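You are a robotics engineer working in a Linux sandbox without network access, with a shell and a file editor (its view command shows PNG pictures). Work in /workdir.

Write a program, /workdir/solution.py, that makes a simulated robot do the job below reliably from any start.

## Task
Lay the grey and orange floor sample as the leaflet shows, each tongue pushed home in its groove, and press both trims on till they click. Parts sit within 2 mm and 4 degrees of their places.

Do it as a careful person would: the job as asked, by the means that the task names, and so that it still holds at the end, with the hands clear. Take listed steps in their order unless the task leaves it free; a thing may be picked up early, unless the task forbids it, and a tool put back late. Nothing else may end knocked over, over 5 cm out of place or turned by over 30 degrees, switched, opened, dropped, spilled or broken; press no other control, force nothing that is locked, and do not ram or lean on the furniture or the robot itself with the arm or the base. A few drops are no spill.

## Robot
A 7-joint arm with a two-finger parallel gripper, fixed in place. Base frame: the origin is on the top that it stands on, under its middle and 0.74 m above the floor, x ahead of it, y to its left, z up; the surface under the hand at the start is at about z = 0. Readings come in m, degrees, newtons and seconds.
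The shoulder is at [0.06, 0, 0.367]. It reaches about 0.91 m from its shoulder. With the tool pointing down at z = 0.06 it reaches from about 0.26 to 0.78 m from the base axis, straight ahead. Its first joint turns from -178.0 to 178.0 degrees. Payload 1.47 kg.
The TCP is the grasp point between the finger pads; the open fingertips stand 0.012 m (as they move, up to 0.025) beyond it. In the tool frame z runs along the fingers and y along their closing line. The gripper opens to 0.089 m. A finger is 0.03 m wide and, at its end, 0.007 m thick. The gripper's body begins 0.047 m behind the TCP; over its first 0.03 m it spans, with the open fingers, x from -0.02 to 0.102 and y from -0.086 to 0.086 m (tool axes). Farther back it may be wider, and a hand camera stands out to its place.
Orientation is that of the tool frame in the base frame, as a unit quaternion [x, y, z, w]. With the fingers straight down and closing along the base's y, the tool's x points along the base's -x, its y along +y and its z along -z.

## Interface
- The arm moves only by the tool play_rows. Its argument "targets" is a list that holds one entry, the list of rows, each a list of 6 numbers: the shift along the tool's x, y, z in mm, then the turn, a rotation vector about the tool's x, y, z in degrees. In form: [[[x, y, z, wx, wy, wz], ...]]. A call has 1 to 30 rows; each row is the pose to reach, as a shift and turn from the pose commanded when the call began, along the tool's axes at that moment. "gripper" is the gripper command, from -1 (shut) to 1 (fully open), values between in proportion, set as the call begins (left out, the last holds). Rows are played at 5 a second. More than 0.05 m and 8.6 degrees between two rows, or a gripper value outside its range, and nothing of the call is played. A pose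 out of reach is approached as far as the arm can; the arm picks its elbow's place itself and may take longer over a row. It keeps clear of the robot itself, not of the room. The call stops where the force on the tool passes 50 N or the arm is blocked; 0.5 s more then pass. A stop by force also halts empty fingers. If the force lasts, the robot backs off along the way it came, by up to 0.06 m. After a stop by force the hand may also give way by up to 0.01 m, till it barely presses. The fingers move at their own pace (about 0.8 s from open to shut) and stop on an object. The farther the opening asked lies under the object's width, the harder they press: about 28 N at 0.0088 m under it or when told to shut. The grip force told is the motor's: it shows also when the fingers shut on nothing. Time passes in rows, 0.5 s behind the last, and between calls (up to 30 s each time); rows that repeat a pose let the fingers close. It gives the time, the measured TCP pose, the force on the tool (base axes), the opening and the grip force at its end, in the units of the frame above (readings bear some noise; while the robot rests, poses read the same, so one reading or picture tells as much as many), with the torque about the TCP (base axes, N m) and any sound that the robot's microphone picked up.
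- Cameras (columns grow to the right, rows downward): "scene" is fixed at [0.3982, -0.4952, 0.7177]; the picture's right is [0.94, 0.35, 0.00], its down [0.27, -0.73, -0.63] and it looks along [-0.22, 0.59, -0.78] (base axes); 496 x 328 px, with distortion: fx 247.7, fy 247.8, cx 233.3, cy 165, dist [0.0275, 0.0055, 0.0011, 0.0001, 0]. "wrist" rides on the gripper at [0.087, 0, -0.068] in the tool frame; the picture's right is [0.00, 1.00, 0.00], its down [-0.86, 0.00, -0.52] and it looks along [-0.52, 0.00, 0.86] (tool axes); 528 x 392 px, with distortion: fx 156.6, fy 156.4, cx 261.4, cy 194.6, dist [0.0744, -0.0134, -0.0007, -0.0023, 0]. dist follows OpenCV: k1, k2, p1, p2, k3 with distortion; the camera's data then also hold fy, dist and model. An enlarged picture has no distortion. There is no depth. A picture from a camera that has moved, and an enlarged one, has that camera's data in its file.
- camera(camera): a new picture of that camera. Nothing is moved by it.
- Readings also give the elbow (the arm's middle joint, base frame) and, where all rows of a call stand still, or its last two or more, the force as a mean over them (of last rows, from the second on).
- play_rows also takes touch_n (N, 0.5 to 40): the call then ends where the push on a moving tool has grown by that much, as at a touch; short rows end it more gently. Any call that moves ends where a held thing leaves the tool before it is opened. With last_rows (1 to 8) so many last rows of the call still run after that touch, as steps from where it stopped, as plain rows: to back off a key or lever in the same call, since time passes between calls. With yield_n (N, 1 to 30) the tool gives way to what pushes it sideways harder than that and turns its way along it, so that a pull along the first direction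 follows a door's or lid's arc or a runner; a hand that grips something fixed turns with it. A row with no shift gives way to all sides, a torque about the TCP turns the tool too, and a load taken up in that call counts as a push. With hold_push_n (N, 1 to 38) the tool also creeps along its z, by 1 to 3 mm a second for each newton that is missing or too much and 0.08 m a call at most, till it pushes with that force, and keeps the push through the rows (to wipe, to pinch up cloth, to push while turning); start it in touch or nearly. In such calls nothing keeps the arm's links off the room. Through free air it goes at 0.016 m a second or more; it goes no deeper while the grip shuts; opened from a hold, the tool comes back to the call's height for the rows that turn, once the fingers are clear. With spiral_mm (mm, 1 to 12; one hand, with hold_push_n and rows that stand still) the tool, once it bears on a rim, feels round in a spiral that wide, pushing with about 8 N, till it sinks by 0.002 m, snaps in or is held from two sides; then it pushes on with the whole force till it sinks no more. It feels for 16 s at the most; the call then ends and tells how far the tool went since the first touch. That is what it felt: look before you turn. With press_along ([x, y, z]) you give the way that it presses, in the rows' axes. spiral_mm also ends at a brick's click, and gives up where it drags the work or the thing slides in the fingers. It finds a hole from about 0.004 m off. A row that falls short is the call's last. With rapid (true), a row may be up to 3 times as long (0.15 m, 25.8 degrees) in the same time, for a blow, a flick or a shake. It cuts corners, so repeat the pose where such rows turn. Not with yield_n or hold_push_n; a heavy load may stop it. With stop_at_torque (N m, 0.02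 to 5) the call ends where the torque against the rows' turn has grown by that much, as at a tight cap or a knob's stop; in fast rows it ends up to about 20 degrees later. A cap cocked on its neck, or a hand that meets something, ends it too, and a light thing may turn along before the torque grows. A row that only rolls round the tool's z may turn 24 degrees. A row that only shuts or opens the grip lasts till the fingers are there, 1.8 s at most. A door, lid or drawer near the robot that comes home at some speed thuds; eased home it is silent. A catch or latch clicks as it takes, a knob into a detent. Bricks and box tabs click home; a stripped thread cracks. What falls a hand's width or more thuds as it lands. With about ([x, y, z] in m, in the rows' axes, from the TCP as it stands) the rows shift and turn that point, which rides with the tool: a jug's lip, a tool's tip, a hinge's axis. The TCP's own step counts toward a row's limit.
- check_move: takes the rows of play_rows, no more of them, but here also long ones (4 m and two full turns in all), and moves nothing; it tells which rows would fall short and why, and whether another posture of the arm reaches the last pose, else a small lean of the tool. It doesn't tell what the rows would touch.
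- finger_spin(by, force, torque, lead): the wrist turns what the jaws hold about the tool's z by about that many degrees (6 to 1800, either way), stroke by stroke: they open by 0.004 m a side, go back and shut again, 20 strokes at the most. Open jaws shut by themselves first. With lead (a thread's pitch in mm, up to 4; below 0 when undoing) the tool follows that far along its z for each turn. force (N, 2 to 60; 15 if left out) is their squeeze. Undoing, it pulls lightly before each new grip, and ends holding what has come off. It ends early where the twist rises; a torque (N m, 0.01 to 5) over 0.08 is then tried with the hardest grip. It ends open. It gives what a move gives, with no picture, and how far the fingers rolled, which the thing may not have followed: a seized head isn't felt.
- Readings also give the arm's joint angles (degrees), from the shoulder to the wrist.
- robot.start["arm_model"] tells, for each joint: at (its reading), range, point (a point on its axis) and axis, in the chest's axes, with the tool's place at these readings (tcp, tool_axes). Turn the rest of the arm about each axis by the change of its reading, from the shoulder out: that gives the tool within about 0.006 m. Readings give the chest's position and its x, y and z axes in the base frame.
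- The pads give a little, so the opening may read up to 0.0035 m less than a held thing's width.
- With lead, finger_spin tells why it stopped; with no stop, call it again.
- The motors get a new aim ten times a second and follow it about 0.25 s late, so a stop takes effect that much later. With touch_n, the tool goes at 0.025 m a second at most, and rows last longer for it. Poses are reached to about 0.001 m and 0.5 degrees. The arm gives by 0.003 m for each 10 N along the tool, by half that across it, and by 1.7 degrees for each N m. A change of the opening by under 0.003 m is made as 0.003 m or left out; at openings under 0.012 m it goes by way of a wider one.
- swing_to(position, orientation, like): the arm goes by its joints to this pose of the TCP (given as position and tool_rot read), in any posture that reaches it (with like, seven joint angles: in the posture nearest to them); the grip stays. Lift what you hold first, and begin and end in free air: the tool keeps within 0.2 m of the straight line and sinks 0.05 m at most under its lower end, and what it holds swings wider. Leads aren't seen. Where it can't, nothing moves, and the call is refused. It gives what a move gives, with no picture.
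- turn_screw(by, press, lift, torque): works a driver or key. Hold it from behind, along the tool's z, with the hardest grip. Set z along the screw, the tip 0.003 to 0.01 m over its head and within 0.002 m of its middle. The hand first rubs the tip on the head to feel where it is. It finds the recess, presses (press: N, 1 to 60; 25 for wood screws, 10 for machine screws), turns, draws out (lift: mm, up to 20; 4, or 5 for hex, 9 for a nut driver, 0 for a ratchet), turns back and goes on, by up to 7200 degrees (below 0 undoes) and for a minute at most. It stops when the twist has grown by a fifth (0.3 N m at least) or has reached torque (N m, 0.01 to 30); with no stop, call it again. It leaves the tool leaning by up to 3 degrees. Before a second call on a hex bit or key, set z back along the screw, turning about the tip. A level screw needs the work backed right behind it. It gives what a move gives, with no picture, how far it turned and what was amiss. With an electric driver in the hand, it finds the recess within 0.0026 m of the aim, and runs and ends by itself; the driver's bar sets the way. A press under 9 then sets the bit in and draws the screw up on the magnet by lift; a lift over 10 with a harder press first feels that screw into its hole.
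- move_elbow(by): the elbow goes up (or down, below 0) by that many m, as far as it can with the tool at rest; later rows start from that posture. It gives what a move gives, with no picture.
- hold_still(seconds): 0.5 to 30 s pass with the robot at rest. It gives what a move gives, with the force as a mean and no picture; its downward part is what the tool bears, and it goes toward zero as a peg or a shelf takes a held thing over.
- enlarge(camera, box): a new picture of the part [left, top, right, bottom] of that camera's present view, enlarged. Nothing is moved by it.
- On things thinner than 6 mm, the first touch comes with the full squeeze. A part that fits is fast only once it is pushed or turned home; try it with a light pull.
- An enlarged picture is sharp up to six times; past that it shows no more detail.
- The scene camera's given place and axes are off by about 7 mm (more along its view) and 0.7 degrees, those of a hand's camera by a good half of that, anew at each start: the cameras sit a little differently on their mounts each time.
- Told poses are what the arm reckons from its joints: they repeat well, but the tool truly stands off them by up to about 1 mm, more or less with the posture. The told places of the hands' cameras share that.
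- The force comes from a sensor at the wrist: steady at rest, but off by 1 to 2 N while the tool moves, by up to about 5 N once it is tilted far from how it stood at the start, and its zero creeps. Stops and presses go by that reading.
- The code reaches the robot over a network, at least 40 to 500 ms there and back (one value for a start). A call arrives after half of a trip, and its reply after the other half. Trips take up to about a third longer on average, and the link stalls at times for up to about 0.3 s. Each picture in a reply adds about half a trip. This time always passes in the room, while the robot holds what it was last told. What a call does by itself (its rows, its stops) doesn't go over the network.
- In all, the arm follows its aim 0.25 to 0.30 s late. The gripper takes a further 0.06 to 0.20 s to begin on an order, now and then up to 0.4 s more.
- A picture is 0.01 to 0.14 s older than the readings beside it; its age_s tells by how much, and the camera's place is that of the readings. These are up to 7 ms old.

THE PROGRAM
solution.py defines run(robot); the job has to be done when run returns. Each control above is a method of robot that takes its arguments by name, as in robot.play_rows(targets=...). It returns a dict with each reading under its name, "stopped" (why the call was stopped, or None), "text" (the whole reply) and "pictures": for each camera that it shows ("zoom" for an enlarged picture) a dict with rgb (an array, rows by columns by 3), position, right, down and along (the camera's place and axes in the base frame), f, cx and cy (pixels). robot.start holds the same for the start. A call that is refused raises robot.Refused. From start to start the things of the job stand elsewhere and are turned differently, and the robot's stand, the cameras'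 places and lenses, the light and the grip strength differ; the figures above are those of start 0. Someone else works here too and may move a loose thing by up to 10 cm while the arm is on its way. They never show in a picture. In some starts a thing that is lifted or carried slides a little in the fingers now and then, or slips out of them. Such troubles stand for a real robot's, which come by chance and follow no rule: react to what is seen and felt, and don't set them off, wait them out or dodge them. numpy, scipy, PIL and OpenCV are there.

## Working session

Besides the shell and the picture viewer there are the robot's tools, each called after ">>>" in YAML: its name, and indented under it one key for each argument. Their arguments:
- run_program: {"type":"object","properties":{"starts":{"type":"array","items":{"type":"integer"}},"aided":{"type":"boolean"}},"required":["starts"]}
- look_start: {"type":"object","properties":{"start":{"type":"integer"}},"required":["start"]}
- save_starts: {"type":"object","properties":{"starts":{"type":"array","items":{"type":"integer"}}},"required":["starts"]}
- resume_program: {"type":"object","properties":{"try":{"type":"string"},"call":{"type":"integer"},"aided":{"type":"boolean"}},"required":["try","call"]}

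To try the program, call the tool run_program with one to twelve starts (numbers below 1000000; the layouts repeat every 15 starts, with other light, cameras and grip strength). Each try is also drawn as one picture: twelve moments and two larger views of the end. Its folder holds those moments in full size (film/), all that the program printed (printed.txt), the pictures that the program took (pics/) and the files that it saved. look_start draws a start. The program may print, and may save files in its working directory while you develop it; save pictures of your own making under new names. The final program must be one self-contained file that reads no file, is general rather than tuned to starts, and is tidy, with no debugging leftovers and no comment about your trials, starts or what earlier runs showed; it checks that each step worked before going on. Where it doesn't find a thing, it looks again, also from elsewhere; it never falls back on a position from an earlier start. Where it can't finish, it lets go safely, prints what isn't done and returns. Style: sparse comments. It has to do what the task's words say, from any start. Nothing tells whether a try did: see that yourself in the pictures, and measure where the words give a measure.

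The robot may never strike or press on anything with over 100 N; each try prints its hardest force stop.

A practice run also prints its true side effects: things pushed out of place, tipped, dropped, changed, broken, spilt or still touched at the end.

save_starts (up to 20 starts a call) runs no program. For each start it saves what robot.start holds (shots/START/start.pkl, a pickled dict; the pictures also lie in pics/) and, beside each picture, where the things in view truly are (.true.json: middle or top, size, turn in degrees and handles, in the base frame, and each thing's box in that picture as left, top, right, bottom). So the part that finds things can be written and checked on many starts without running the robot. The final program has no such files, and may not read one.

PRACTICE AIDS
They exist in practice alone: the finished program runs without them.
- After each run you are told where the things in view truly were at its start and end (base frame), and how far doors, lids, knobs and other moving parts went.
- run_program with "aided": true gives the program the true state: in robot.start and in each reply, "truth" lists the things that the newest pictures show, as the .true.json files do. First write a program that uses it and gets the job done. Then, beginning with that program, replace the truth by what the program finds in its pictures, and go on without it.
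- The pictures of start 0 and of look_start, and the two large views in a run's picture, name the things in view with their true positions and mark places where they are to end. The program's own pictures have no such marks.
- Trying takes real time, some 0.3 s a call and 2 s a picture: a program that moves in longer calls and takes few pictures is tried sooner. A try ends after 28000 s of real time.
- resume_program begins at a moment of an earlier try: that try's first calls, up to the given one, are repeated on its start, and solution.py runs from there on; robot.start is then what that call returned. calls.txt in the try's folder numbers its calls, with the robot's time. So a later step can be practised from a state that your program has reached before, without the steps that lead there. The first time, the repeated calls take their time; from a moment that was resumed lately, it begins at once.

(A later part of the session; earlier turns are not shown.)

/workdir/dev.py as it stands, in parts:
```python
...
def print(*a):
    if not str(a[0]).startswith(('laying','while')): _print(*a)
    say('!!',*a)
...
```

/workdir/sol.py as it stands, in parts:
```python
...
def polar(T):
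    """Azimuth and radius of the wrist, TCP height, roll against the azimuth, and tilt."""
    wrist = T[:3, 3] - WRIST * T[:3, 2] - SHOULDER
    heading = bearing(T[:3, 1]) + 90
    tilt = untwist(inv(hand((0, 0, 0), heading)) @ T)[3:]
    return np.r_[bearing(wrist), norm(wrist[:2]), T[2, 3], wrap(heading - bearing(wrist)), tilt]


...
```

>>> run_program:
  starts: [103,104,70,98,85,44]
  aided: true

```text
start 103: the program ran to its end; ended at 2946 s after 1724 calls; force stops 0; side effects: none; picture: runs/036_start103/film.png
truly, at the start (base frame, m): sample board middle [0.379, -0.295, 0.017], turned 178.0 degrees; orange floor block middle [0.152, -0.189, 0.011], turned 180.0 degrees; orange floor block middle [0.052, -0.185, 0.011], turned -90.0 degrees; grey floor block middle [0.732, -0.189, 0.011], turned 180.0 degrees; grey floor block middle [0.632, -0.189, 0.011], turned 180.0 degrees; orange floor block middle [0.148, -0.282, 0.011], turned 90.0 degrees; orange floor block middle [0.055, -0.37, 0.011], turned -109.0 degrees; grey floor block middle [0.732, -0.278, 0.011], turned -90.0 degrees; grey floor block middle [0.632, -0.282, 0.011], turned 180.0 degrees; orange floor block middle [0.148, -0.375, 0.011], turned 90.0 degrees; long edge trim middle [0.68, -0.35, 0.011], turned 180.0 degrees; short edge trim middle [0.68, -0.402, 0.011], turned -90.0 degrees; trim tray middle [0.68, -0.28, 0.006], turned 180.0 degrees
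truly, at the end (base frame, m): sample board middle [0.379, -0.295, 0.017], turned 178.0 degrees; orange floor block middle [0.447, -0.368, 0.027], turned 178.0 degrees; orange floor block middle [0.393, -0.366, 0.027], turned 178.0 degrees; grey floor block middle [0.45, -0.314, 0.027], turned 178.0 degrees; grey floor block middle [0.398, -0.258, 0.027], turned 178.0 degrees; orange floor block middle [0.396, -0.312, 0.027], turned 178.0 degrees; orange floor block middle [0.341, -0.31, 0.027], turned 178.0 degrees; grey floor block middle [0.339, -0.364, 0.027], turned 178.0 degrees; grey floor block middle [0.452, -0.26, 0.027], turned 178.0 degrees; orange floor block middle [0.344, -0.256, 0.027], turned 178.0 degrees; long edge trim middle [0.68, -0.35, 0.011], turned 180.0 degrees; short edge trim middle [0.23, -0.228, 0.007], turned -180.0 degrees; floor sample leaflet middle [0.39, -0.55, 0.133], turned 180.0 degrees
Stopped: laying the short trim failed 9 times. Not done: short trim, long trim.
cpu 850

start 104: the program ran to its end; ended at 2416 s after 1429 calls; force stops 1, the hardest at 50 N; side effects: none; picture: runs/036_start104/film.png
truly, at the start (base frame, m): sample board middle [0.327, -0.251, 0.017], turned 88.0 degrees; orange floor block middle [0.102, -0.239, 0.011], turned 180.0 degrees; orange floor block middle [0.002, -0.235, 0.011], turned -90.0 degrees; grey floor block middle [0.687, -0.226, 0.011], turned 179.0 degrees; grey floor block middle [0.587, -0.225, 0.011], turned 179.0 degrees; orange floor block middle [0.098, -0.332, 0.011], turned 90.0 degrees; orange floor block middle [0.01, -0.445, 0.011], turned 60.0 degrees; grey floor block middle [0.7, -0.304, 0.011], turned 12.0 degrees; grey floor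 block middle [0.585, -0.318, 0.011], turned 179.0 degrees; orange floor block middle [0.098, -0.425, 0.011], turned 90.0 degrees; long edge trim middle [0.633, -0.386, 0.011], turned 179.0 degrees; short edge trim middle [0.632, -0.438, 0.011], turned -91.0 degrees; block tray middle [0.05, -0.33, 0.006], turned 180.0 degrees; teal t-shirt middle [-0.089, -0.619, 0.035], its own corners (two of the hem, then the upper outer ends) [[-0.149, -0.643, 0.001], [-0.098, -0.596, 0.001], [0.017, -0.63, 0.001], [-0.064, -0.658, 0.001]], the middle of its top edge [-0.073, -0.64, 0.077], 17% lying open; floor sample leaflet middle [0.34, -0.6, 0.133], turned -180.0 degrees
truly, at the end (base frame, m): sample board middle [0.328, -0.251, 0.017], turned 88.0 degrees; orange floor block middle [0.255, -0.32, 0.027], turned 88.0 degrees; orange floor block middle [0.256, -0.266, 0.027], turned 88.0 degrees; grey floor block middle [0.309, -0.322, 0.027], turned 88.0 degrees; grey floor block middle [0.364, -0.27, 0.027], turned 88.0 degrees; orange floor block middle [0.31, -0.268, 0.027], turned 88.0 degrees; orange floor block middle [0.366, -0.216, 0.027], turned 88.0 degrees; grey floor block middle [0.258, -0.212, 0.027], turned 88.0 degrees; grey floor block middle [0.363, -0.324, 0.027], turned 88.0 degrees; orange floor block middle [0.312, -0.214, 0.027], turned 88.0 degrees; long edge trim middle [0.633, -0.386, 0.011], turned 179.0 degrees; short edge trim middle [0.304, -0.171, 0.027], turned 88.0 degrees; trim tray middle [0.634, -0.316, 0.006], turned 179.0 degrees
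Stopped: laying the short trim failed 9 times. Not done: short trim, long trim.
cpu 120

start 70: the program ran to its end; ended at 3147 s after 1795 calls; force stops 0; side effects: none; picture: runs/036_start70/film.png
truly, at the start (base frame, m): sample board middle [0.308, -0.178, 0.017], turned -53.0 degrees; orange floor block middle [0.064, -0.274, 0.011], turned -135.0 degrees; orange floor block middle [-0.009, -0.342, 0.011], turned -45.0 degrees; grey floor block middle [0.474, 0.137, 0.011], turned -135.0 degrees; grey floor block middle [0.403, 0.066, 0.011], turned -135.0 degrees; orange floor block middle [0.127, -0.342, 0.011], turned 135.0 degrees; orange floor block middle [0.057, -0.454, 0.011], turned -177.0 degrees; grey floor block middle [0.537, 0.073, 0.011], turned -45.0 degrees; grey floor block middle [0.469, 0.0, 0.011], turned -135.0 degrees; orange floor block middle [0.193, -0.408, 0.011], turned 135.0 degrees; long edge trim middle [0.552, -0.014, 0.011], turned -135.0 degrees; short edge trim middle [0.588, -0.051, 0.011], turned -45.0 degrees; floor sample leaflet middle [0.492, -0.359, 0.133], turned -135.0 degrees; block tray middle [0.092, -0.375, 0.006], turned -135.0 degrees; trim tray middle [0.502, 0.036, 0.006], turned -135.0 degrees
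truly, at the end (base frame, m): sample board middle [0.309, -0.177, 0.017], turned -53.0 degrees; orange floor block middle [0.322, -0.078, 0.027], turned -53.0 degrees; orange floor block middle [0.312, -0.154, 0.027], turned -53.0 degrees; grey floor block middle [0.269, -0.187, 0.027], turned -53.0 degrees; grey floor block middle [0.388, -0.164, 0.027], turned -53.0 degrees; orange floor block middle [0.355, -0.121, 0.027], turned -53.0 degrees; orange floor block middle [0.302, -0.229, 0.027], turned -53.0 degrees; grey floor block middle [0.236, -0.144, 0.027], turned -53.0 degrees; grey floor block middle [0.279, -0.111, 0.027], turned -53.0 degrees; orange floor block middle [0.345, -0.197, 0.027], turned -53.0 degrees; long edge trim middle [0.552, -0.014, 0.011], turned -135.0 degrees; short edge trim middle [0.364, -0.332, 0.007], turned 134.0 degrees; floor sample leaflet middle [0.493, -0.36, 0.133], turned -135.0 degrees
Stopped: laying the short trim failed 9 times. Not done: short trim, long trim.
cpu 860

start 98: the program ran to its end; ended at 3739 s after 2168 calls; force stops 0; side effects: none; picture: runs/036_start98/film.png
truly, at the start (base frame, m): sample board middle [0.339, -0.245, 0.017], turned 168.0 degrees; orange floor block middle [0.102, -0.189, 0.011], turned 180.0 degrees; orange floor block middle [0.002, -0.185, 0.011], turned -90.0 degrees; grey floor block middle [0.689, -0.18, 0.011], turned 178.0 degrees; grey floor block middle [0.589, -0.177, 0.011], turned 178.0 degrees; orange floor block middle [0.098, -0.282, 0.011], turned 90.0 degrees; orange floor block middle [0.01, -0.349, 0.011], turned 167.0 degrees; grey floor block middle [0.662, -0.261, 0.011], turned -169.0 degrees; grey floor block middle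 [0.586, -0.27, 0.011], turned 178.0 degrees; orange floor block middle [0.098, -0.375, 0.011], turned 90.0 degrees; long edge trim middle [0.632, -0.34, 0.011], turned 178.0 degrees; short edge trim middle [0.63, -0.392, 0.011], turned -92.0 degrees; trim tray middle [0.634, -0.27, 0.006], turned 178.0 degrees; floor sample leaflet middle [0.34, -0.55, 0.133], turned 180.0 degrees
truly, at the end (base frame, m): sample board middle [0.339, -0.245, 0.017], turned 168.0 degrees; orange floor block middle [0.394, -0.33, 0.027], turned 168.0 degrees; orange floor block middle [0.341, -0.318, 0.027], turned 168.0 degrees; grey floor block middle [0.405, -0.277, 0.027], turned 168.0 degrees; grey floor block middle [0.364, -0.212, 0.027], turned 168.0 degrees; orange floor block middle [0.352, -0.265, 0.027], turned 168.0 degrees; orange floor block middle [0.299, -0.254, 0.027], turned 168.0 degrees; grey floor block middle [0.288, -0.307, 0.027], turned 168.0 degrees; grey floor block middle [0.417, -0.224, 0.027], turned 168.0 degrees; orange floor block middle [0.311, -0.201, 0.027], turned 168.0 degrees; long edge trim middle [0.632, -0.34, 0.011], turned 178.0 degrees; short edge trim middle [0.202, -0.236, 0.012], turned -11.0 degrees; floor sample leaflet middle [0.34, -0.55, 0.133], turned 180.0 degrees
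Stopped: laying the short trim failed 9 times. Not done: short trim, long trim.
cpu 1217

start 85: the program ran to its end; ended at 1933 s after 1180 calls; force stops 0; side effects: none; picture: runs/036_start85/film.png
truly, at the start (base frame, m): sample board middle [0.308, -0.178, 0.017], turned -53.0 degrees; orange floor block middle [0.064, -0.274, 0.011], turned -135.0 degrees; orange floor block middle [-0.009, -0.342, 0.011], turned -45.0 degrees; grey floor block middle [0.474, 0.137, 0.011], turned -135.0 degrees; grey floor block middle [0.403, 0.066, 0.011], turned -135.0 degrees; orange floor block middle [0.127, -0.342, 0.011], turned 135.0 degrees; orange floor block middle [0.057, -0.454, 0.011], turned -177.0 degrees; grey floor block middle [0.537, 0.073, 0.011], turned -45.0 degrees; grey floor block middle [0.469, 0.0, 0.011], turned -135.0 degrees; orange floor block middle [0.193, -0.408, 0.011], turned 135.0 degrees; long edge trim middle [0.552, -0.014, 0.011], turned -135.0 degrees; short edge trim middle [0.588, -0.051, 0.011], turned -45.0 degrees; block tray middle [0.092, -0.375, 0.006], turned -135.0 degrees; teal t-shirt middle [0.198, -0.677, 0.035], its own corners (two of the hem, then the upper outer ends) [[0.173, -0.737, 0.001], [0.176, -0.668, 0.001], [0.281, -0.61, 0.001], [0.243, -0.687, 0.001]], the middle of its top edge [0.225, -0.681, 0.077], 17% lying open; floor sample leaflet middle [0.492, -0.359, 0.133], turned -135.0 degrees
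truly, at the end (base frame, m): sample board middle [0.308, -0.178, 0.017], turned -53.0 degrees; orange floor block middle [0.321, -0.078, 0.027], turned -53.0 degrees; orange floor block middle [0.311, -0.154, 0.027], turned -53.0 degrees; grey floor block middle [0.268, -0.187, 0.027], turned -53.0 degrees; grey floor block middle [0.387, -0.164, 0.027], turned -52.0 degrees; orange floor block middle [0.354, -0.121, 0.027], turned -53.0 degrees; orange floor block middle [0.302, -0.231, 0.027], turned -52.0 degrees; grey floor block middle [0.235, -0.144, 0.027], turned -53.0 degrees; grey floor block middle [0.279, -0.111, 0.027], turned -53.0 degrees; orange floor block middle [0.345, -0.197, 0.027], turned -52.0 degrees; long edge trim middle [0.552, -0.014, 0.011], turned -135.0 degrees; short edge trim middle [0.412, -0.271, 0.012], turned -52.0 degrees; floor sample leaflet middle [0.492, -0.359, 0.133], turned -135.0 degrees
Stopped: laying the short trim failed 9 times. Not done: short trim, long trim.
cpu 537

start 44: the program ran to its end; ended at 4699 s after 2919 calls; force stops 0; side effects: none; picture: runs/036_start44/film.png
truly, at the start (base frame, m): sample board middle [0.327, -0.251, 0.017], turned 88.0 degrees; orange floor block middle [0.102, -0.239, 0.011], turned 180.0 degrees; orange floor block middle [0.002, -0.235, 0.011], turned -90.0 degrees; grey floor block middle [0.687, -0.226, 0.011], turned 179.0 degrees; grey floor block middle [0.587, -0.225, 0.011], turned 179.0 degrees; orange floor block middle [0.098, -0.332, 0.011], turned 90.0 degrees; orange floor block middle [0.01, -0.445, 0.011], turned 60.0 degrees; grey floor block middle [0.7, -0.304, 0.011], turned 12.0 degrees; grey floor block middle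 [0.585, -0.318, 0.011], turned 179.0 degrees; orange floor block middle [0.098, -0.425, 0.011], turned 90.0 degrees; long edge trim middle [0.633, -0.387, 0.011], turned 179.0 degrees; short edge trim middle [0.632, -0.439, 0.011], turned -91.0 degrees; floor sample leaflet middle [0.34, -0.6, 0.133], turned 180.0 degrees; block tray middle [0.05, -0.33, 0.006], turned 180.0 degrees; trim tray middle [0.634, -0.317, 0.006], turned 179.0 degrees
truly, at the end (base frame, m): sample board middle [0.327, -0.251, 0.017], turned 88.0 degrees; orange floor block middle [0.256, -0.266, 0.027], turned 88.0 degrees; orange floor block middle [0.254, -0.32, 0.027], turned 88.0 degrees; grey floor block middle [0.308, -0.321, 0.027], turned 88.0 degrees; grey floor block middle [0.364, -0.269, 0.027], turned 88.0 degrees; orange floor block middle [0.31, -0.267, 0.027], turned 88.0 degrees; orange floor block middle [0.365, -0.215, 0.027], turned 88.0 degrees; grey floor block middle [0.257, -0.212, 0.027], turned 88.0 degrees; grey floor block middle [0.362, -0.323, 0.027], turned 88.0 degrees; orange floor block middle [0.311, -0.213, 0.027], turned 88.0 degrees; long edge trim middle [0.406, -0.269, 0.027], turned 88.0 degrees; short edge trim middle [0.303, -0.171, 0.027], turned 88.0 degrees; block tray middle [0.05, -0.33, 0.006], turned 180.0 degrees; trim tray middle [0.627, -0.32, 0.006], turned 177.0 degrees; floor sample leaflet middle [0.34, -0.6, 0.133], turned 180.0 degrees
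The floor sample is laid and both trims have clicked on.
cpu 1444
```

```bash
cd /workdir; for s in 103 104 70 98 85 44; do echo "== $s"; grep -h "^survey" runs/036_start$s/log.txt | cut -c1-120; awk '/^9 examine/{p=1} p' runs/036_start$s/log.txt | grep "DROP\|TIPPED\|!!\|examine.*(\|STOP\|DRAG" | grep -v injected | sed 's/array//g; s/laying the //' | cut -c1-130 | uniq -c | head -17; done
```

```text
== 103
survey #5 [ 379.34 -295.  ] 177.9 leaflet [ 392.11 -550.15] -179.8
      1 9 examine #81 short (([ 680.57, -402.56,   18.  ]), 0, 0.0)
      1    DROP short 5.1 [(([103.,  25.,  33.]), 90)]
      1 9 examine #98 short on edge (([ 275.48, -317.  ,   44.  ]), 87, 0.0)
      1   TIPPED [(([-31.,  15.,  47.]), 90)]
      1     STOP LEANT ['the forearm leant on something, up to 75 N'] [-0.133, 0.1341, 0.55]
      1     STOP stopped in row 6: the arm was blocked (forearm on something outside); the commanded pose is now the measured o [ 0.7 -0.2
      1 !! short trim: stopped in row 6: the arm was blocked (forearm on something outside); the commanded pose is now the measured one
      1 9 examine #119 short on edge (([ 410.74, -311.6 ,   58.  ]), 88, 0.0)
      1   TIPPED [(([ 2., 14., 47.]), 90)]
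      1 9 examine #134 short on edge (([ 377.22, -309.93,   58.  ]), 88, 0.0)
      1   TIPPED [(([-32.,  16.,  47.]), 90)]
      1 9 examine #149 short on edge (([ 410.88, -312.51,   58.  ]), 88, 0.0)
      1   TIPPED [(([-15.,  30.,  47.]), 90)]
      1 9 examine #164 short on edge (([ 393.12, -326.84,   58.  ]), 178, 0.0)
      1   TIPPED [(([-31.,  14.,  47.]), 90)]
      1 !! short trim: no grip suits the place
      1 9 examine #179 short on edge (([ 410.73, -310.78,   58.  ]), 88, 0.0)
== 104
survey #5 [ 327.51 -250.61] 88.1 leaflet [ 340.68 -601.93] -179.9
      1 9 examine #81 short (([ 632.44, -438.22,   18.  ]), -1, 0.0)
      1    DROP short 5.1 [(([110.,  26.,  28.]), 180)]
      1 9 examine #87 short (([ 305.15, -139.8 ,   34.  ]), 177, 0.0)
      1    DROP short 8.4 [(([167.,  28.,   8.]), 180)]
      1 9 examine #93 short (([305.61, -83.13,  14.  ]), 4, 0.0)
      1 !! short trim: the part is not home
      1 9 examine #109 short (([ 303.54, -171.24,   34.  ]), 178, 0.0)
      1 !! short trim: the part is not home
      1 9 examine #121 short (([ 303.61, -171.3 ,   34.  ]), 178, 0.0)
      1     STOP stopped in row 7: the force on the tool passed its limit at 50 N (the readings are from after the stop); the c [-0.5  0.3
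      1 !! short trim: the part is not home
      1 9 examine #133 short (([ 303.52, -171.24,   34.  ]), 178, 0.0)
      1 !! short trim: the part is not home
      1 9 examine #145 short (([ 303.58, -171.3 ,   34.  ]), 178, 0.0)
      1 !! short trim: the part is not home
      1 9 examine #157 short (([ 303.99, -171.58,   34.  ]), 178, 0.0)
      1     STOP stopped in row 11: the force on the tool changed by as much as was asked; the commanded pose now lies on the r [-4.2  4.5
== 70
survey #5 [ 309.36 -178.18] -52.3 leaflet [ 493.71 -360.3 ] -134.5
      1 9 examine #94 short (([589.39, -50.25,  18.  ]), 45, 0.0)
      1    DROP short 5.1 [(([98., 26., 32.]), 90)]
      1 9 examine #108 short on edge (([ 390.78, -239.13,   44.  ]), 36, 0.0)
      1   TIPPED [(([-31.,  14.,  46.]), 90)]
      1 9 examine #122 short on edge (([ 302.55, -143.73,   58.  ]), 37, 0.0)
      1   TIPPED [(([ 0., 14., 46.]), 90)]
      1 9 examine #136 short on edge (([ 321.43, -169.52,   58.  ]), 37, 0.0)
      1   TIPPED [(([-32.,  14.,  46.]), 90)]
      1 9 examine #150 short on edge (([ 302.13, -143.57,   58.  ]), 37, 0.0)
      1   TIPPED [(([ 1., 13., 46.]), 90)]
      1 !! short trim: no grip suits the place
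      1 9 examine #164 short on edge (([ 322.24, -169.73,   58.  ]), 37, 0.0)
      1   TIPPED [(([-33.,  15.,  46.]), 90)]
      1 9 examine #178 short on edge (([ 302.39, -142.  ,   58.  ]), 37, 0.0)
      1   TIPPED [(([ 1., 15., 46.]), 90)]
      1 9 examine #192 short on edge (([ 322.68, -168.78,   58.  ]), 37, 0.0)
      1   TIPPED [(([-32.,  13.,  46.]), 90)]
== 98
survey #5 [ 339.66 -244.49] 167.5 leaflet [ 339.64 -550.47] 179.7
      1 9 examine #79 short (([ 630.78, -391.69,   18.  ]), 178, 0.0)
      1    DROP short 5.1 [(([99., 28., 33.]), 90)]
      1 9 examine #93 short on edge (([ 237.46, -250.1 ,   44.  ]), 76, 0.0)
      1   TIPPED [(([-31.,  17.,  47.]), 90)]
      1 9 examine #107 short on edge (([ 367.78, -268.03,   58.  ]), 78, 0.0)
      1   TIPPED [(([ 2., 16., 47.]), 90)]
      1 9 examine #121 short on edge (([ 336.04, -260.11,   58.  ]), 77, 0.0)
      1   TIPPED [(([-32.,  16.,  47.]), 90)]
      1 9 examine #135 short on edge (([ 368.52, -266.54,   58.  ]), 77, 0.0)
      1   TIPPED [(([ 3., 16., 47.]), 90)]
      1 !! short trim: no grip suits the place
      1 9 examine #149 short on edge (([ 334.64, -260.2 ,   58.  ]), 77, 0.0)
      1   TIPPED [(([-31.,  16.,  47.]), 90)]
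      1 9 examine #163 short on edge (([ 367.92, -266.2 ,   58.  ]), 78, 0.0)
      1   TIPPED [(([ 1., 15., 47.]), 90)]
      1 9 examine #177 short on edge (([ 336.23, -258.5 ,   58.  ]), 78, 0.0)
      1   TIPPED [(([-16.,  -1.,  47.]), 90)]
== 85
survey #5 [ 308.38 -179.19] -52.8 leaflet [ 493.53 -361.01] -135.0
      1 9 examine #77 short (([589.19, -51.91,  18.  ]), 45, 0.0)
      1    DROP short 5.1 [(([136.,  26.,  13.]), 90)]
      1 9 examine #96 short on edge (([ 412.64, -272.55,   24.  ]), 38, 0.0)
      1 !! short trim: a finger came down on something
      1 9 examine #111 short on edge (([ 412.22, -272.35,   24.  ]), 38, 0.0)
      1 !! short trim: a finger came down on something
      1 9 examine #128 short on edge (([ 412.22, -272.58,   24.  ]), 38, 0.0)
      1 !! short trim: a finger came down on something
      1 9 examine #143 short on edge (([ 412.09, -272.48,   24.  ]), 38, 0.0)
      1 !! short trim: a finger came down on something
      1 9 examine #159 short on edge (([ 412.3 , -272.61,   24.  ]), 38, 0.0)
      1 !! short trim: a finger came down on something
      1 9 examine #176 short on edge (([ 412.61, -272.58,   24.  ]), 38, 0.0)
      1 !! short trim: a finger came down on something
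      1 9 examine #193 short on edge (([ 412.2 , -272.79,   24.  ]), 38, 0.0)
      1 !! short trim: a finger came down on something
      1 9 examine #207 short on edge (([ 412.57, -272.45,   24.  ]), 38, 0.0)
== 44
survey #5 [ 328.07 -252.53] 88.1 leaflet [ 335.79 -605.46] 179.7
      1 9 examine #81 short (([ 633.42, -439.81,   18.  ]), -1, 0.0)
      1    DROP short 5.1 [(([116.,  29.,  28.]), 180)]
      1 9 examine #87 short (([ 304.59, -137.08,   34.  ]), 177, 0.0)
      1    DROP short 8.4 [(([109.,  29.,  33.]), 90)]
      1 9 examine #101 short on edge (([ 303.49, -144.94,   44.  ]), 178, 0.0)
      1   TIPPED [(([-31.,  14.,  47.]), 90)]
      1 9 examine #115 short on edge (([ 313.75, -284.63,   58.  ]), 178, 0.0)
      1   TIPPED [(([ 3., 16., 47.]), 90)]
      1 9 examine #131 short on edge (([ 312.29, -250.86,   58.  ]), -1, 0.0)
      1   TIPPED [(([-16.,  33.,  47.]), 90)]
      1 9 examine #147 short on edge (([ 295.81, -268.77,   58.  ]), 89, 0.0)
      1   TIPPED [(([ 3., 16., 47.]), 90)]
      1 !! short trim: no grip suits the place
      1 9 examine #162 short on edge (([ 312.26, -250.92,   58.  ]), 179, 0.0)
      1   TIPPED [(([-31.,  16.,  47.]), 90)]
      1 9 examine #176 short on edge (([ 311.62, -284.87,   58.  ]), 178, 0.0)
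      1   TIPPED [(([ 1., 17., 47.]), 90)]
```

```bash
cd /workdir && cat t38.py; grep -c LEANT runs/036*/log.txt; grep -h "LEANT" runs/0*/log.txt | cut -c1-140; python - <<'E'
import pickle,numpy as np,sol as S
np.set_printoptions(precision=2,suppress=True,linewidth=220)
m,R=pickle.load(open('runs/036_start103/reads.pkl','rb'))
i=next(i for i,r in enumerate(R) if np.allclose(r['elbow'],[-0.133,0.1341,0.55],atol=1e-3))
for r in R[i-9:i+5]: print(S.polar(r['pose']),np.round(r['joints']),np.array(r['elbow']),r['by'][:5])
for s in (103,104,70,98,85,44):
    m,R=pickle.load(open(f'runs/036_start{s}/reads.pkl','rb')); E=np.array([r['elbow'] for r in R])
    d=np.hypot(E[:,0]+.11,E[:,1]-.17); print(s,np.sort(d)[:5],E[:,0].min())
E
```

```text
import pickle,glob,sys,numpy as np,sol as S,collections
from scipy.spatial.transform import Rotation as R
np.set_printoptions(precision=2,suppress=True,linewidth=200)
def links(M,q):
    T=np.eye(4); out=[]
    P=np.array(M['point'])+[0,0,.367]; A=np.array(M['axis'])
    for i in range(7):
        G=np.eye(4); G[:3,:3]=R.from_rotvec(A[i]/np.linalg.norm(A[i])*(q[i]-M['at'][i]),degrees=True).as_matrix(); G[:3,3]=P[i]-G[:3,:3]@P[i]; T=T@G
        if i==1: out.append(S.apply(T,P[2]))
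        if i==2: out.append(S.apply(T,P[3]))
        if i==3: out+= [S.apply(T,P[4]-.3425*A[4]),S.apply(T,P[4])]
    return np.array(out)
if __name__=='__main__':
  for f in sorted(glob.glob(f'runs/{sys.argv[1]}_*/reads.pkl')):
    M,RL=pickle.load(open(f,'rb')); lf=[r['leaflet'] for r in RL if r['leaflet'] is not None][-1]
    rows=[]
    for r in RL:
        c=S.polar(r['pose']); lat=(r['elbow']-S.SHOULDER)@S.unit(c[0]+90); L=links(M,r['joints'])
        H=S.apply(r['pose'],[(0,0,-.247),(.09,0,-.07),(0,0,0)])
        # toward the wall, from the shoulder
        w=lambda P:((P-S.SHOULDER)@lf[:3,0]).max()
        rows.append((abs(lat),w(L),w(H),np.hypot(*(L[:3,:2]-[-.11,.17]).T).min(),'/'.join(b for b in r['by'] if b not in('play','travel','travel_to_best','attempt','work','lay','run','fetch'))))
    n=sum('tuck_elbow' in r['by'] for r in RL)
    print(f.split('/')[1][4:],'tucks',n,'| lat %.2f %s'%max((r[0],r[4]) for r in rows),'| arm->wall %.2f %s'%max((r[1],r[4]) for r in rows),'| hand %.2f %s'%max((r[2],r[4]) for r in rows),'| post %.2f'%min(r[3] for r in rows), 'shoulder x in leaflet frame %.2f'%S.apply(np.linalg.inv(lf),S.SHOULDER)[0])
runs/036_start103/log.txt:1
runs/036_start104/log.txt:0
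runs/036_start44/log.txt:0
runs/036_start70/log.txt:0
runs/036_start85/log.txt:0
runs/036_start98/log.txt:0
    STOP LEANT ['the forearm leant on something, up to 75 N'] [-0.133, 0.1341, 0.55]
[-46.16   0.42   0.33  61.22   0.1    0.13   0.  ] [-20. -10. -25. 127.  -5.  62. -57.] [ 0.05 -0.02  0.66] ['play', 'follow', 'travel', 'travel_to_best', 'hover']
[-46.5    0.42   0.33  61.43   0.08   0.24   0.  ] [-20. -11. -25. 128.  -5.  62. -57.] [ 0.04 -0.02  0.66] ['play', 'settle', 'follow', 'travel', 'travel_to_best']
[-64.67   0.5    0.24  34.66  -0.58   0.04  -0.  ] [-32.  14. -35. 118.  10.  50. -42.] [ 0.14 -0.08  0.64] ['play', 'follow', 'travel', 'travel_to_best', 'hover']
[-64.85   0.5    0.24  34.95   0.11  -0.03  -0.  ] [-32.  14. -35. 118.  10.  51. -42.] [ 0.14 -0.09  0.64] ['play', 'settle', 'follow', 'travel', 'travel_to_best']
[-64.57   0.52   0.33  49.51   0.03   0.23   0.  ] [-33.  11. -34. 106.   7.  65. -54.] [ 0.13 -0.08  0.65] ['play', 'follow', 'travel', 'travel_to_best', 'hover']
[-64.3    0.52   0.33  49.12   0.05  -0.47  -0.  ] [-33.  12. -34. 105.   7.  66. -54.] [ 0.13 -0.08  0.65] ['play', 'settle', 'follow', 'travel', 'travel_to_best']
[-9.47  0.49  0.33 54.76 -0.42 -0.18  0.  ] [ -3.   4.  -6. 112.   0.  64. -55.] [ 0.14 -0.01  0.66] ['play', 'follow', 'travel', 'travel_to_best', 'hover']
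[-10.26   0.5    0.33  54.92   0.42   0.17   0.  ] [ -4.   5.  -6. 111.   1.  64. -56.] [ 0.14 -0.01  0.65] ['play', 'settle', 'follow', 'travel', 'travel_to_best']
[-64.15   0.28   0.31 120.76  -0.25  11.6   -0.03] [ -28.  -44.  -30.  152.  -10.   71. -104.] [-0.1   0.06  0.61] ['play', 'follow', 'travel', 'travel_to_best', 'hover']
[-78.16   0.22   0.31 138.37   0.39  14.45   0.05] [ -41.  -61.  -29.  160.  -12.   85. -113.] [-0.13  0.13  0.55] ['play', 'follow', 'travel', 'travel_to_best', 'hover']
[-50.15   0.44   0.32  42.83   0.47   7.32   0.03] [-31.  -4. -18. 124.   5.  54. -45.] [ 0.08 -0.03  0.66] ['play', 'follow', 'travel', 'travel_to_best', 'hover']
[-21.85   0.66   0.33 -53.52  -0.18   0.14  -0.  ] [-14.  43. -15.  56.  10.  82.  49.] [ 0.29 -0.07  0.55] ['play', 'follow', 'travel', 'travel_to_best', 'hover']
[-21.85   0.66   0.33 -52.95  -0.18   0.14  -0.  ] [-14.  43. -14.  56.  10.  82.  49.] [ 0.29 -0.07  0.55] ['play', 'settle', 'follow', 'travel', 'travel_to_best']
[-65.54   0.35   0.33 -56.97   0.06  -0.36  -0.  ] [-32. -28. -30. 140. -14.  65.  70.] [-0.03  0.03  0.65] ['play', 'follow', 'travel', 'travel_to_best', 'hover']
103 [0.04 0.04 0.04 0.05 0.05] -0.154
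104 [0.06 0.06 0.06 0.06 0.07] -0.0992
70 [0.04 0.04 0.04 0.04 0.04] -0.2259
98 [0.04 0.04 0.04 0.05 0.05] -0.1251
85 [0.04 0.04 0.04 0.04 0.04] -0.2331
44 [0.03 0.04 0.04 0.04 0.05] -0.1359
```

```bash
cd /workdir && ls && wc -l src/*.py dev.py && cat src/p0_head.py src/p1_arm.py
```

```text
best_sol_025.py
best_sol_032.py
best_sol_033.py
build.sh
cal0.pkl
data.py
dev.py
e.py
ed.py
end033.txt
ev.py
exp1.py
gather.py
kin.py
lg.sh
lib0.py
meas.py
mkres.py
mkres2.py
mont.py
pics
rp.py
runs
sh.py
shots
shp.py
sm.sh
sol.py
solution.py
src
st.py
start0
t1.py
t10.py
t11.py
t12.py
t13.py
t14.py
t2.py
t3.py
t30.py
t31.py
t32.py
t33.py
t34.py
t35.py
t36.py
t37.py
t38.py
t4.py
t5.py
t50.py
t51.py
t52.py
t53.py
t54.py
t55.py
t56.py
t57.py
t58.py
t59.py
t6.py
t60.py
t7.py
t8.py
t9.py
v
vis.py
  133 src/p0_head.py
  236 src/p1_arm.py
  411 src/p2_view.py
  595 src/p3_job.py
  100 dev.py
 1475 total
"""Lays the floor blocks as the leaflet shows and clicks both trims on.

Poses are 4x4 matrices; lengths are in metres, angles in degrees. A part's origin is the
middle of its top face. The board's fence, and a block's tongues, lie on its -x and +y sides.
"""
from itertools import combinations, product

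import cv2
import numpy as np
from numpy.linalg import inv, norm
from scipy.spatial.transform import Rotation

PATTERN = (("orange", "orange", "grey"), ("grey", "orange", "orange"), ("grey", "grey", "orange"))
SIDE, THICK, TONGUE, TRIM = 0.054, 0.014, 0.003, 0.024
SIZES = {"orange": (SIDE, SIDE), "grey": (SIDE, SIDE), "short": (0.186, TRIM), "long": (0.210, TRIM),
         "short on edge": (0.186, THICK), "long on edge": (0.210, THICK)}
HOLES = {"short": 0.075, "long": 0.090}
TONES = {"orange": (0, 1.0, 0.2), "grey": (0, -1.5, -3.0)}
GRAIN = {"orange": 0.018, "grey": 0.03}
NAMES = {"orange": "orange block", "grey": "grey block", "short": "short trim", "long": "long trim"}
TRAY_Z, BOARD_Z, PIN_Z, FLOOR_Z, CARRY_Z = 0.004, 0.020, 0.031, 0.034, 0.048
RESTS = (TRAY_Z, BOARD_Z, FLOOR_Z)
SHOULDER = np.array([0.06, 0.0, 0.367])
SHEET_FOOT, SHEET_RISE = np.array([0.21, 0, 0]), np.array([0, 0.1525, 0.265])
WRIST, FINGER = 0.247, 0.007
LOW, HIGH = 0.09, 0.34
GUARD = 12


class Trouble(Exception):
    """A step did not work; it may be tried again."""


class NotSeen(Trouble):
    """The search for a part has found none."""


class GiveUp(Exception):
    """The job cannot be finished."""


# ---------------------------------------------------------------- geometry

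def frame(x=0.0, y=0.0, z=0.0, yaw=0.0):
    c, s = np.cos(np.radians(yaw)), np.sin(np.radians(yaw))
    return np.array([[c, -s, 0, x], [s, c, 0, y], [0, 0, 1, z], [0, 0, 0, 1]])


def twist(v):
    """Pose (or poses) from a shift and a rotation vector."""
    v = np.asarray(v, float)
    T = np.zeros(v.shape[:-1] + (4, 4))
    T[..., :3, :3] = Rotation.from_rotvec(v[..., 3:], degrees=True).as_matrix()
    T[..., :3, 3], T[..., 3, 3] = v[..., :3], 1
    return T


def untwist(T):
    return np.r_[T[:3, 3], Rotation.from_matrix(T[:3, :3]).as_rotvec(degrees=True)]


def apply(T, points):
    return np.asarray(points, float) @ T[:3, :3].T + T[:3, 3]


def wrap(angle, period=360):
    return (angle + period / 2) % period - period / 2


def bearing(v):
    return np.degrees(np.arctan2(v[1], v[0]))


def unit(angle):
    return frame(yaw=angle)[:3, 0]


def gap(A, B):
    """Distance and angle between two poses."""
    d = untwist(inv(A) @ B)
    return norm(d[:3]), norm(d[3:])


def corners(xs, ys, zs):
    return np.array(list(product(xs, ys, zs)), float)


def on_edge(kind):
    return kind.endswith("on edge")


def tallness(kind):
    return TRIM if on_edge(kind) else THICK


def outline(kind):
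    a, b = np.array(SIZES[kind]) / 2
    return corners((-a, a), (-b, b), (0, -tallness(kind)))


def hand(point, heading, lean=0.0):
    """Tool pointing down, camera toward heading, fingers tipped toward heading by lean."""
    return frame(*point, heading) @ np.diag([1.0, -1, -1, 1]) @ twist([0, 0, 0, 0, lean, 0])


def fingertip(opening):
    """How far the fingertips stand beyond the TCP."""
    return np.interp(opening, [0, 0.024, 0.040, 0.057, 0.066, 0.089],
                     [0.0242, 0.0249, 0.0240, 0.0214, 0.0196, 0.0120])


def stance(point, heading, lean, opening, depth):
    """Tool pose whose fingers reach depth below point, with the part of them below it centred on it."""
    T = hand(point, heading, lean)
    T[:3, 3] += np.clip(0.00042 * lean, -0.01, 0.01) * unit(heading) - fingertip(opening) * T[:3, 2]
    T[2, 3] += 0.015 * abs(np.sin(np.radians(lean))) - depth
    return T


def polar(T):
    """Azimuth and radius of the wrist, TCP height, roll against the azimuth, and tilt."""
    wrist = T[:3, 3] - WRIST * T[:3, 2] - SHOULDER
    heading = bearing(T[:3, 1]) + 90
    tilt = untwist(inv(hand((0, 0, 0), heading)) @ T)[3:]
    return np.r_[bearing(wrist), norm(wrist[:2]), T[2, 3], wrap(heading - bearing(wrist)), tilt]


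def unpolar(c):
    T = hand((0, 0, c[2]), c[0] + c[3]) @ twist(np.r_[0, 0, 0, c[4:]])
    T[:2, 3] = (SHOULDER + c[1] * unit(c[0]) + WRIST * T[:3, 2])[:2]
    return T


# ---------------------------------------------------------------- arm

def box_distance(points, low, high):
    d = np.maximum(np.subtract(low, points), points - np.asarray(high))
    return norm(np.maximum(d, 0), axis=-1) + np.minimum(d.max(axis=-1), 0)


def post_distance(points, x, y, radius, top):
    return np.maximum(np.hypot(points[:, 0] - x, points[:, 1] - y) - radius, points[:, 2] - top)


def hand_balls(opening):
    """Spheres (x, y, z, radius) that cover the hand and wrist; the first six are the fingers."""
    half = opening / 2
    balls = [(x, s * (half + 0.004), 0.012, 0.01) for x in (-0.007, 0.007) for s in (-1, 1)]
    for y, z, radius in ((half + 0.01, -0.014, 0.017), (0.55 * half + 0.04, -0.05, 0.024),
                         (0.022, -0.08, 0.034), (0.02, -0.125, 0.038)):
        balls += [(0, -y, z, radius), (0, y, z, radius)]
    return balls + [(0.087, 0, -0.072, 0.024), (0.055, 0, -0.1, 0.015), (-0.045, 0, -0.095, 0.028),
                    (0, 0, -0.17, 0.048), (0, 0, -0.22, 0.052), (0, 0, -0.27, 0.06)]


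def thinned(poses, count):
    return [poses[i] for i in np.unique(np.linspace(0, len(poses) - 1, count).round().astype(int))]


def cheapest(options, count):
    return sorted((o for o in options if np.isfinite(o[0])), key=lambda o: o[0])[:count]


class Arm:
    """Moves the tool along paths that keep clear of the stand and the leaflet."""

    def __init__(self, robot):
        self.robot = robot
        self.leaflet = None
        self.load = None
        self.clicked = False
        self.read(robot.start)

    def read(self, reply):
        self.reply = reply
        self.pose = frame(*reply["position"])
        self.pose[:3, :3] = Rotation.from_quat(reply["tool_rot"]).as_matrix()
        self.opening, self.joints = reply["opening"], reply["joint angles"]
        self.clicked |= any(word in str(reply.get("heard")) for word in ("snap", "click"))
        return reply

    def rows(self, poses):
        return [[(untwist(inv(self.pose) @ T) * [1000, 1000, 1000, 1, 1, 1]).tolist() for T in poses]]

    def play(self, poses, opening=None, **options):
        """Plays the poses; returns why it stopped, or None."""
        if opening is not None:
            options["gripper"] = float(np.clip(opening / 0.0889 * 2 - 1, -1, 1))
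        for i in range(0, len(poses), 20):
            stopped = self.read(self.robot.play_rows(targets=self.rows(poses[i:i + 20]), **options))["stopped"]
            if stopped:
                return stopped
        return None

    def grip(self, opening):
        self.play([self.pose], opening)

    @staticmethod
    def line(start, goal, step):
        d = untwist(inv(start) @ goal)
        n = int(max(1, np.ceil(norm(d[:3]) / step), np.ceil(norm(d[3:]) / 7.5)))
        return [start @ twist(d * (i + 1) / n) for i in range(n)]

    def settle(self, goal, stopped):
        if not stopped and 0.0006 < gap(self.pose, goal)[0] < 0.015:
            stopped = self.play(self.line(self.pose, goal, 0.01))
        distance, angle = gap(self.pose, goal)
        if stopped or distance > 0.003 or angle > 2:
            raise Trouble(stopped or "the arm fell short of its goal")

    def slide(self, goal, step, **options):
        self.settle(goal, self.play(self.line(self.pose, goal, step), **options))

    def rise(self, height, step=0.015):
        self.slide(frame(z=height) @ self.pose, step)

    def feel(self, goal, force=4.0, step=0.002, creep=0.004):
        """Goes straight toward goal, slowest at the end; tells whether it touched something."""
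        d = untwist(inv(self.pose) @ goal)
        near = self.pose @ twist(d * max(0, 1 - creep / max(norm(d[:3]), 1e-6)))
        return bool(self.play(self.line(self.pose, near, step) + self.line(near, goal, 0.001), touch_n=force))

    def press(self, goal, *args, **options):
        """Feels toward goal, again after each touch, till it gets no farther; returns what is left."""
        for _ in range(4):
            left = gap(self.pose, goal)[0]
            if not self.feel(goal, *args, **options) or gap(self.pose, goal)[0] > left - 0.0008:
                break
        return gap(self.pose, goal)[0]

    def distance(self, points):
        """From each point to the stand, the arm's base or the leaflet."""
        distance = np.min([box_distance(points, (-0.14, -0.135, 0.07), (0.14, 0.21, 0.1)),
                           post_distance(points, 0, 0, 0.12, 0.1), post_distance(points, 0.06, 0, 0.065, 0.45),
                           post_distance(points, -0.11, 0.17, 0.05, 2)], axis=0)
        if self.leaflet is not None:
            local = apply(inv(self.leaflet), points)
            distance = np.minimum(distance, np.maximum(box_distance(local, (-0.21, 0, -1), (0.21, 0.2, 0.27)),
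                                                       local @ [0, -0.866, 0.5]))
        return distance

    def spare(self, T, opening, load):
        """Room to spare at a tool pose: outer reach, inner reach, roll, obstacles, table."""
        c = polar(T)
        inward = -unit(c[0]) + T[:3, 2] * (unit(c[0]) @ T[:3, 2])
        joint = T[:3, 3] - WRIST * T[:3, 2] + 0.076 * inward / norm(inward)
        balls = np.array(hand_balls(opening))
        points, radii = apply(T, balls[:, :3]), balls[:, 3]
        table = (points[6:, 2] - radii[6:]).min() - FLOOR_Z
        points, radii = np.vstack([points, joint]), np.r_[radii, 0.06]
        if load is not None:
            kind, held = load
            rim = outline(kind)[::2] - [0, 0, THICK / 2]
            rim = np.concatenate([np.linspace(rim[i], rim[i + 2], 9) for i in (0, 1)])
            points, radii = np.vstack([points, apply(T @ held, rim)]), np.r_[radii, [THICK / 2] * len(rim)]
        return np.array([0.645 - norm(joint - SHOULDER), c[1] - 0.195, (172 - abs(c[3])) / 1000,
                         (self.distance(points) - radii).min(), 3 * table])

    def strain(self, T, opening, load=None):
        """0 for an easy pose, growing as the room to spare shrinks, and infinite without any."""
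        spare = self.spare(T, opening, load)
        if spare.min() < 0:
            return np.inf
        cost = (np.maximum(0, 1 - spare / [0.03, 0.04, 0.04, 0.04, 0.03]) ** 2).sum()
        radius, roll = polar(T)[[1, 3]]
        cost += max(0, abs(roll) - 70) / 100 * (0.3 + max(0, 0.42 - radius) / 0.15)
        if self.leaflet is not None:
            camera = apply(inv(self.leaflet) @ T, (0.087, 0, -0.072))
            cost += 0.5 * (camera[1] > -0.025 and camera[2] < 0.14)
        return cost

    def here(self):
        c = polar(self.pose)
        roll = -self.joints[6] - wrap(self.joints[4], 180)
        c[3] = roll + wrap(c[3] - roll)
        return c

    def turn_cost(self, T):
        return abs(polar(T)[3] - self.here()[3]) / 900

    def routes(self, a, b, floor, opening, load):
        """Clear paths between two polar poses that cross over at TCP height floor or higher."""
        need = np.minimum(0.012, np.minimum(*(self.spare(unpolar(c), opening, load) for c in (a, b))) - 0.002)
        need[2] = -1
        for height, radius in product((floor, floor + 0.07, max(floor, HIGH)), (None, 0.32, 0.42, 0.25, 0.52)):
            way = np.array([a, a, a, b, b, b])
            way[1:5, 2] = np.maximum(way[1:5, 2], height)
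            if radius:
                way[2:4, 1] = radius
            poses = []
            for c, d in zip(way, np.diff(way, axis=0)):
                tilt = norm(d[4:])
                length = norm([np.radians(d[0]) * (c[1] + max(0, d[1])), d[1], d[2]])
                turn = abs(d[0] + d[3]) + tilt
                length += WRIST * np.radians(tilt + turn * np.radians(norm(c[4:]) + tilt))
                n = int(np.ceil(max(length / 0.03, turn / 7.5) - 1e-6))
                poses += [unpolar(c + d * (i + 1) / n) for i in range(n)]
            if all((self.spare(T, opening, load) >= need).all() for T in poses):
                yield poses or [unpolar(b)]

    def can_follow(self, poses):
        try:
            return not self.robot.check_move(targets=self.rows(poses)).get("would fall short")
        except self.robot.Refused:
            return False

    def travel(self, goal, floor, opening=None, then=(), checked=True):
        """Goes to goal if the arm can follow a clear path there and on through the poses then."""
        width = self.opening if opening is None else max(opening, self.opening)
        for _, poses in zip(range(3), self.routes(self.here(), polar(goal), floor, width, self.load)):
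            if not checked or self.can_follow(thinned(poses, 30 - len(then)) + list(then)):
                self.follow(poses, opening, len(poses) if checked else 3)
                return True
        return False

    def follow(self, poses, opening, stride):
        """Plays a path; where it comes down among the things, it goes slowly and stops at a touch."""
        brisk = max((i for i, T in enumerate([self.pose] + poses) if T[2, 3] > LOW - 0.001), default=len(poses))
        for i in range(0, brisk, stride):
            part = poses[i:brisk][:stride]
            self.settle(part[-1], self.play(part, opening))
        if poses[brisk:]:
            self.settle(poses[-1], self.play(poses[brisk:], opening, touch_n=GUARD))

    def travel_to_best(self, options, floor, opening=None):
        """Options are (cost, goal, later poses, ...); goes to the cheapest that works and returns it."""
        options = cheapest(options, 10)
        for stage in ("as it is", "unwound", "step by step"):
            if stage == "unwound" and options and not self.load:
                self.unwind()
            for option in options:
                worth_trying = stage != "as it is" or option[0] < options[0][0] + 0.9
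                if worth_trying and self.travel(option[1], floor, opening, option[2], stage != "step by step"):
                    return option
        raise Trouble("no way to reach the spot")

    def twisted(self):
        return abs(self.joints[2]) > 90 or abs(self.joints[4]) > 100

    def swing(self, T, like):
        turn = Rotation.from_matrix(T[:3, :3]).as_quat().tolist()
        self.read(self.robot.swing_to(position=T[:3, 3].tolist(), orientation=turn, like=[float(a) for a in like]))

    def tuck_elbow(self):
        """With the tool at rest, brings an elbow that has drifted sideways back in line, away from walls."""
        for _ in range(4):
            c, joints = self.here(), np.array(self.joints)
            if self.twisted() or abs((self.reply["elbow"] - SHOULDER) @ unit(c[0] + 90)) < 0.04:
                return
            change = ([c[0], 0, 0, 0, 0, 0, -c[3]] - joints) * [1, 0, 1, 0, 1, 0, 1]
            try:
                self.swing(self.pose, joints + change * min(1, 30 / abs(change).max()))
            except self.robot.Refused:
                return

    def unwind(self):
        """Puts the arm into its plain posture, high up where the upper arm stands upright."""
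        c = self.here()
        c[1:3] = 0.43, HIGH + 0.05
        try:
            self.travel(unpolar(c), 0.1, checked=False)
        except Trouble:
            if self.reply["stopped"]:
                raise
        if self.pose[2, 3] < HIGH - 0.04:
            raise Trouble("the arm cannot rise")
        self.swing(unpolar(np.r_[c[0], 0.475, c[2], 0, 0, 0, 0]), (c[0], 0, 0, 108, 0, 72, 0))
```

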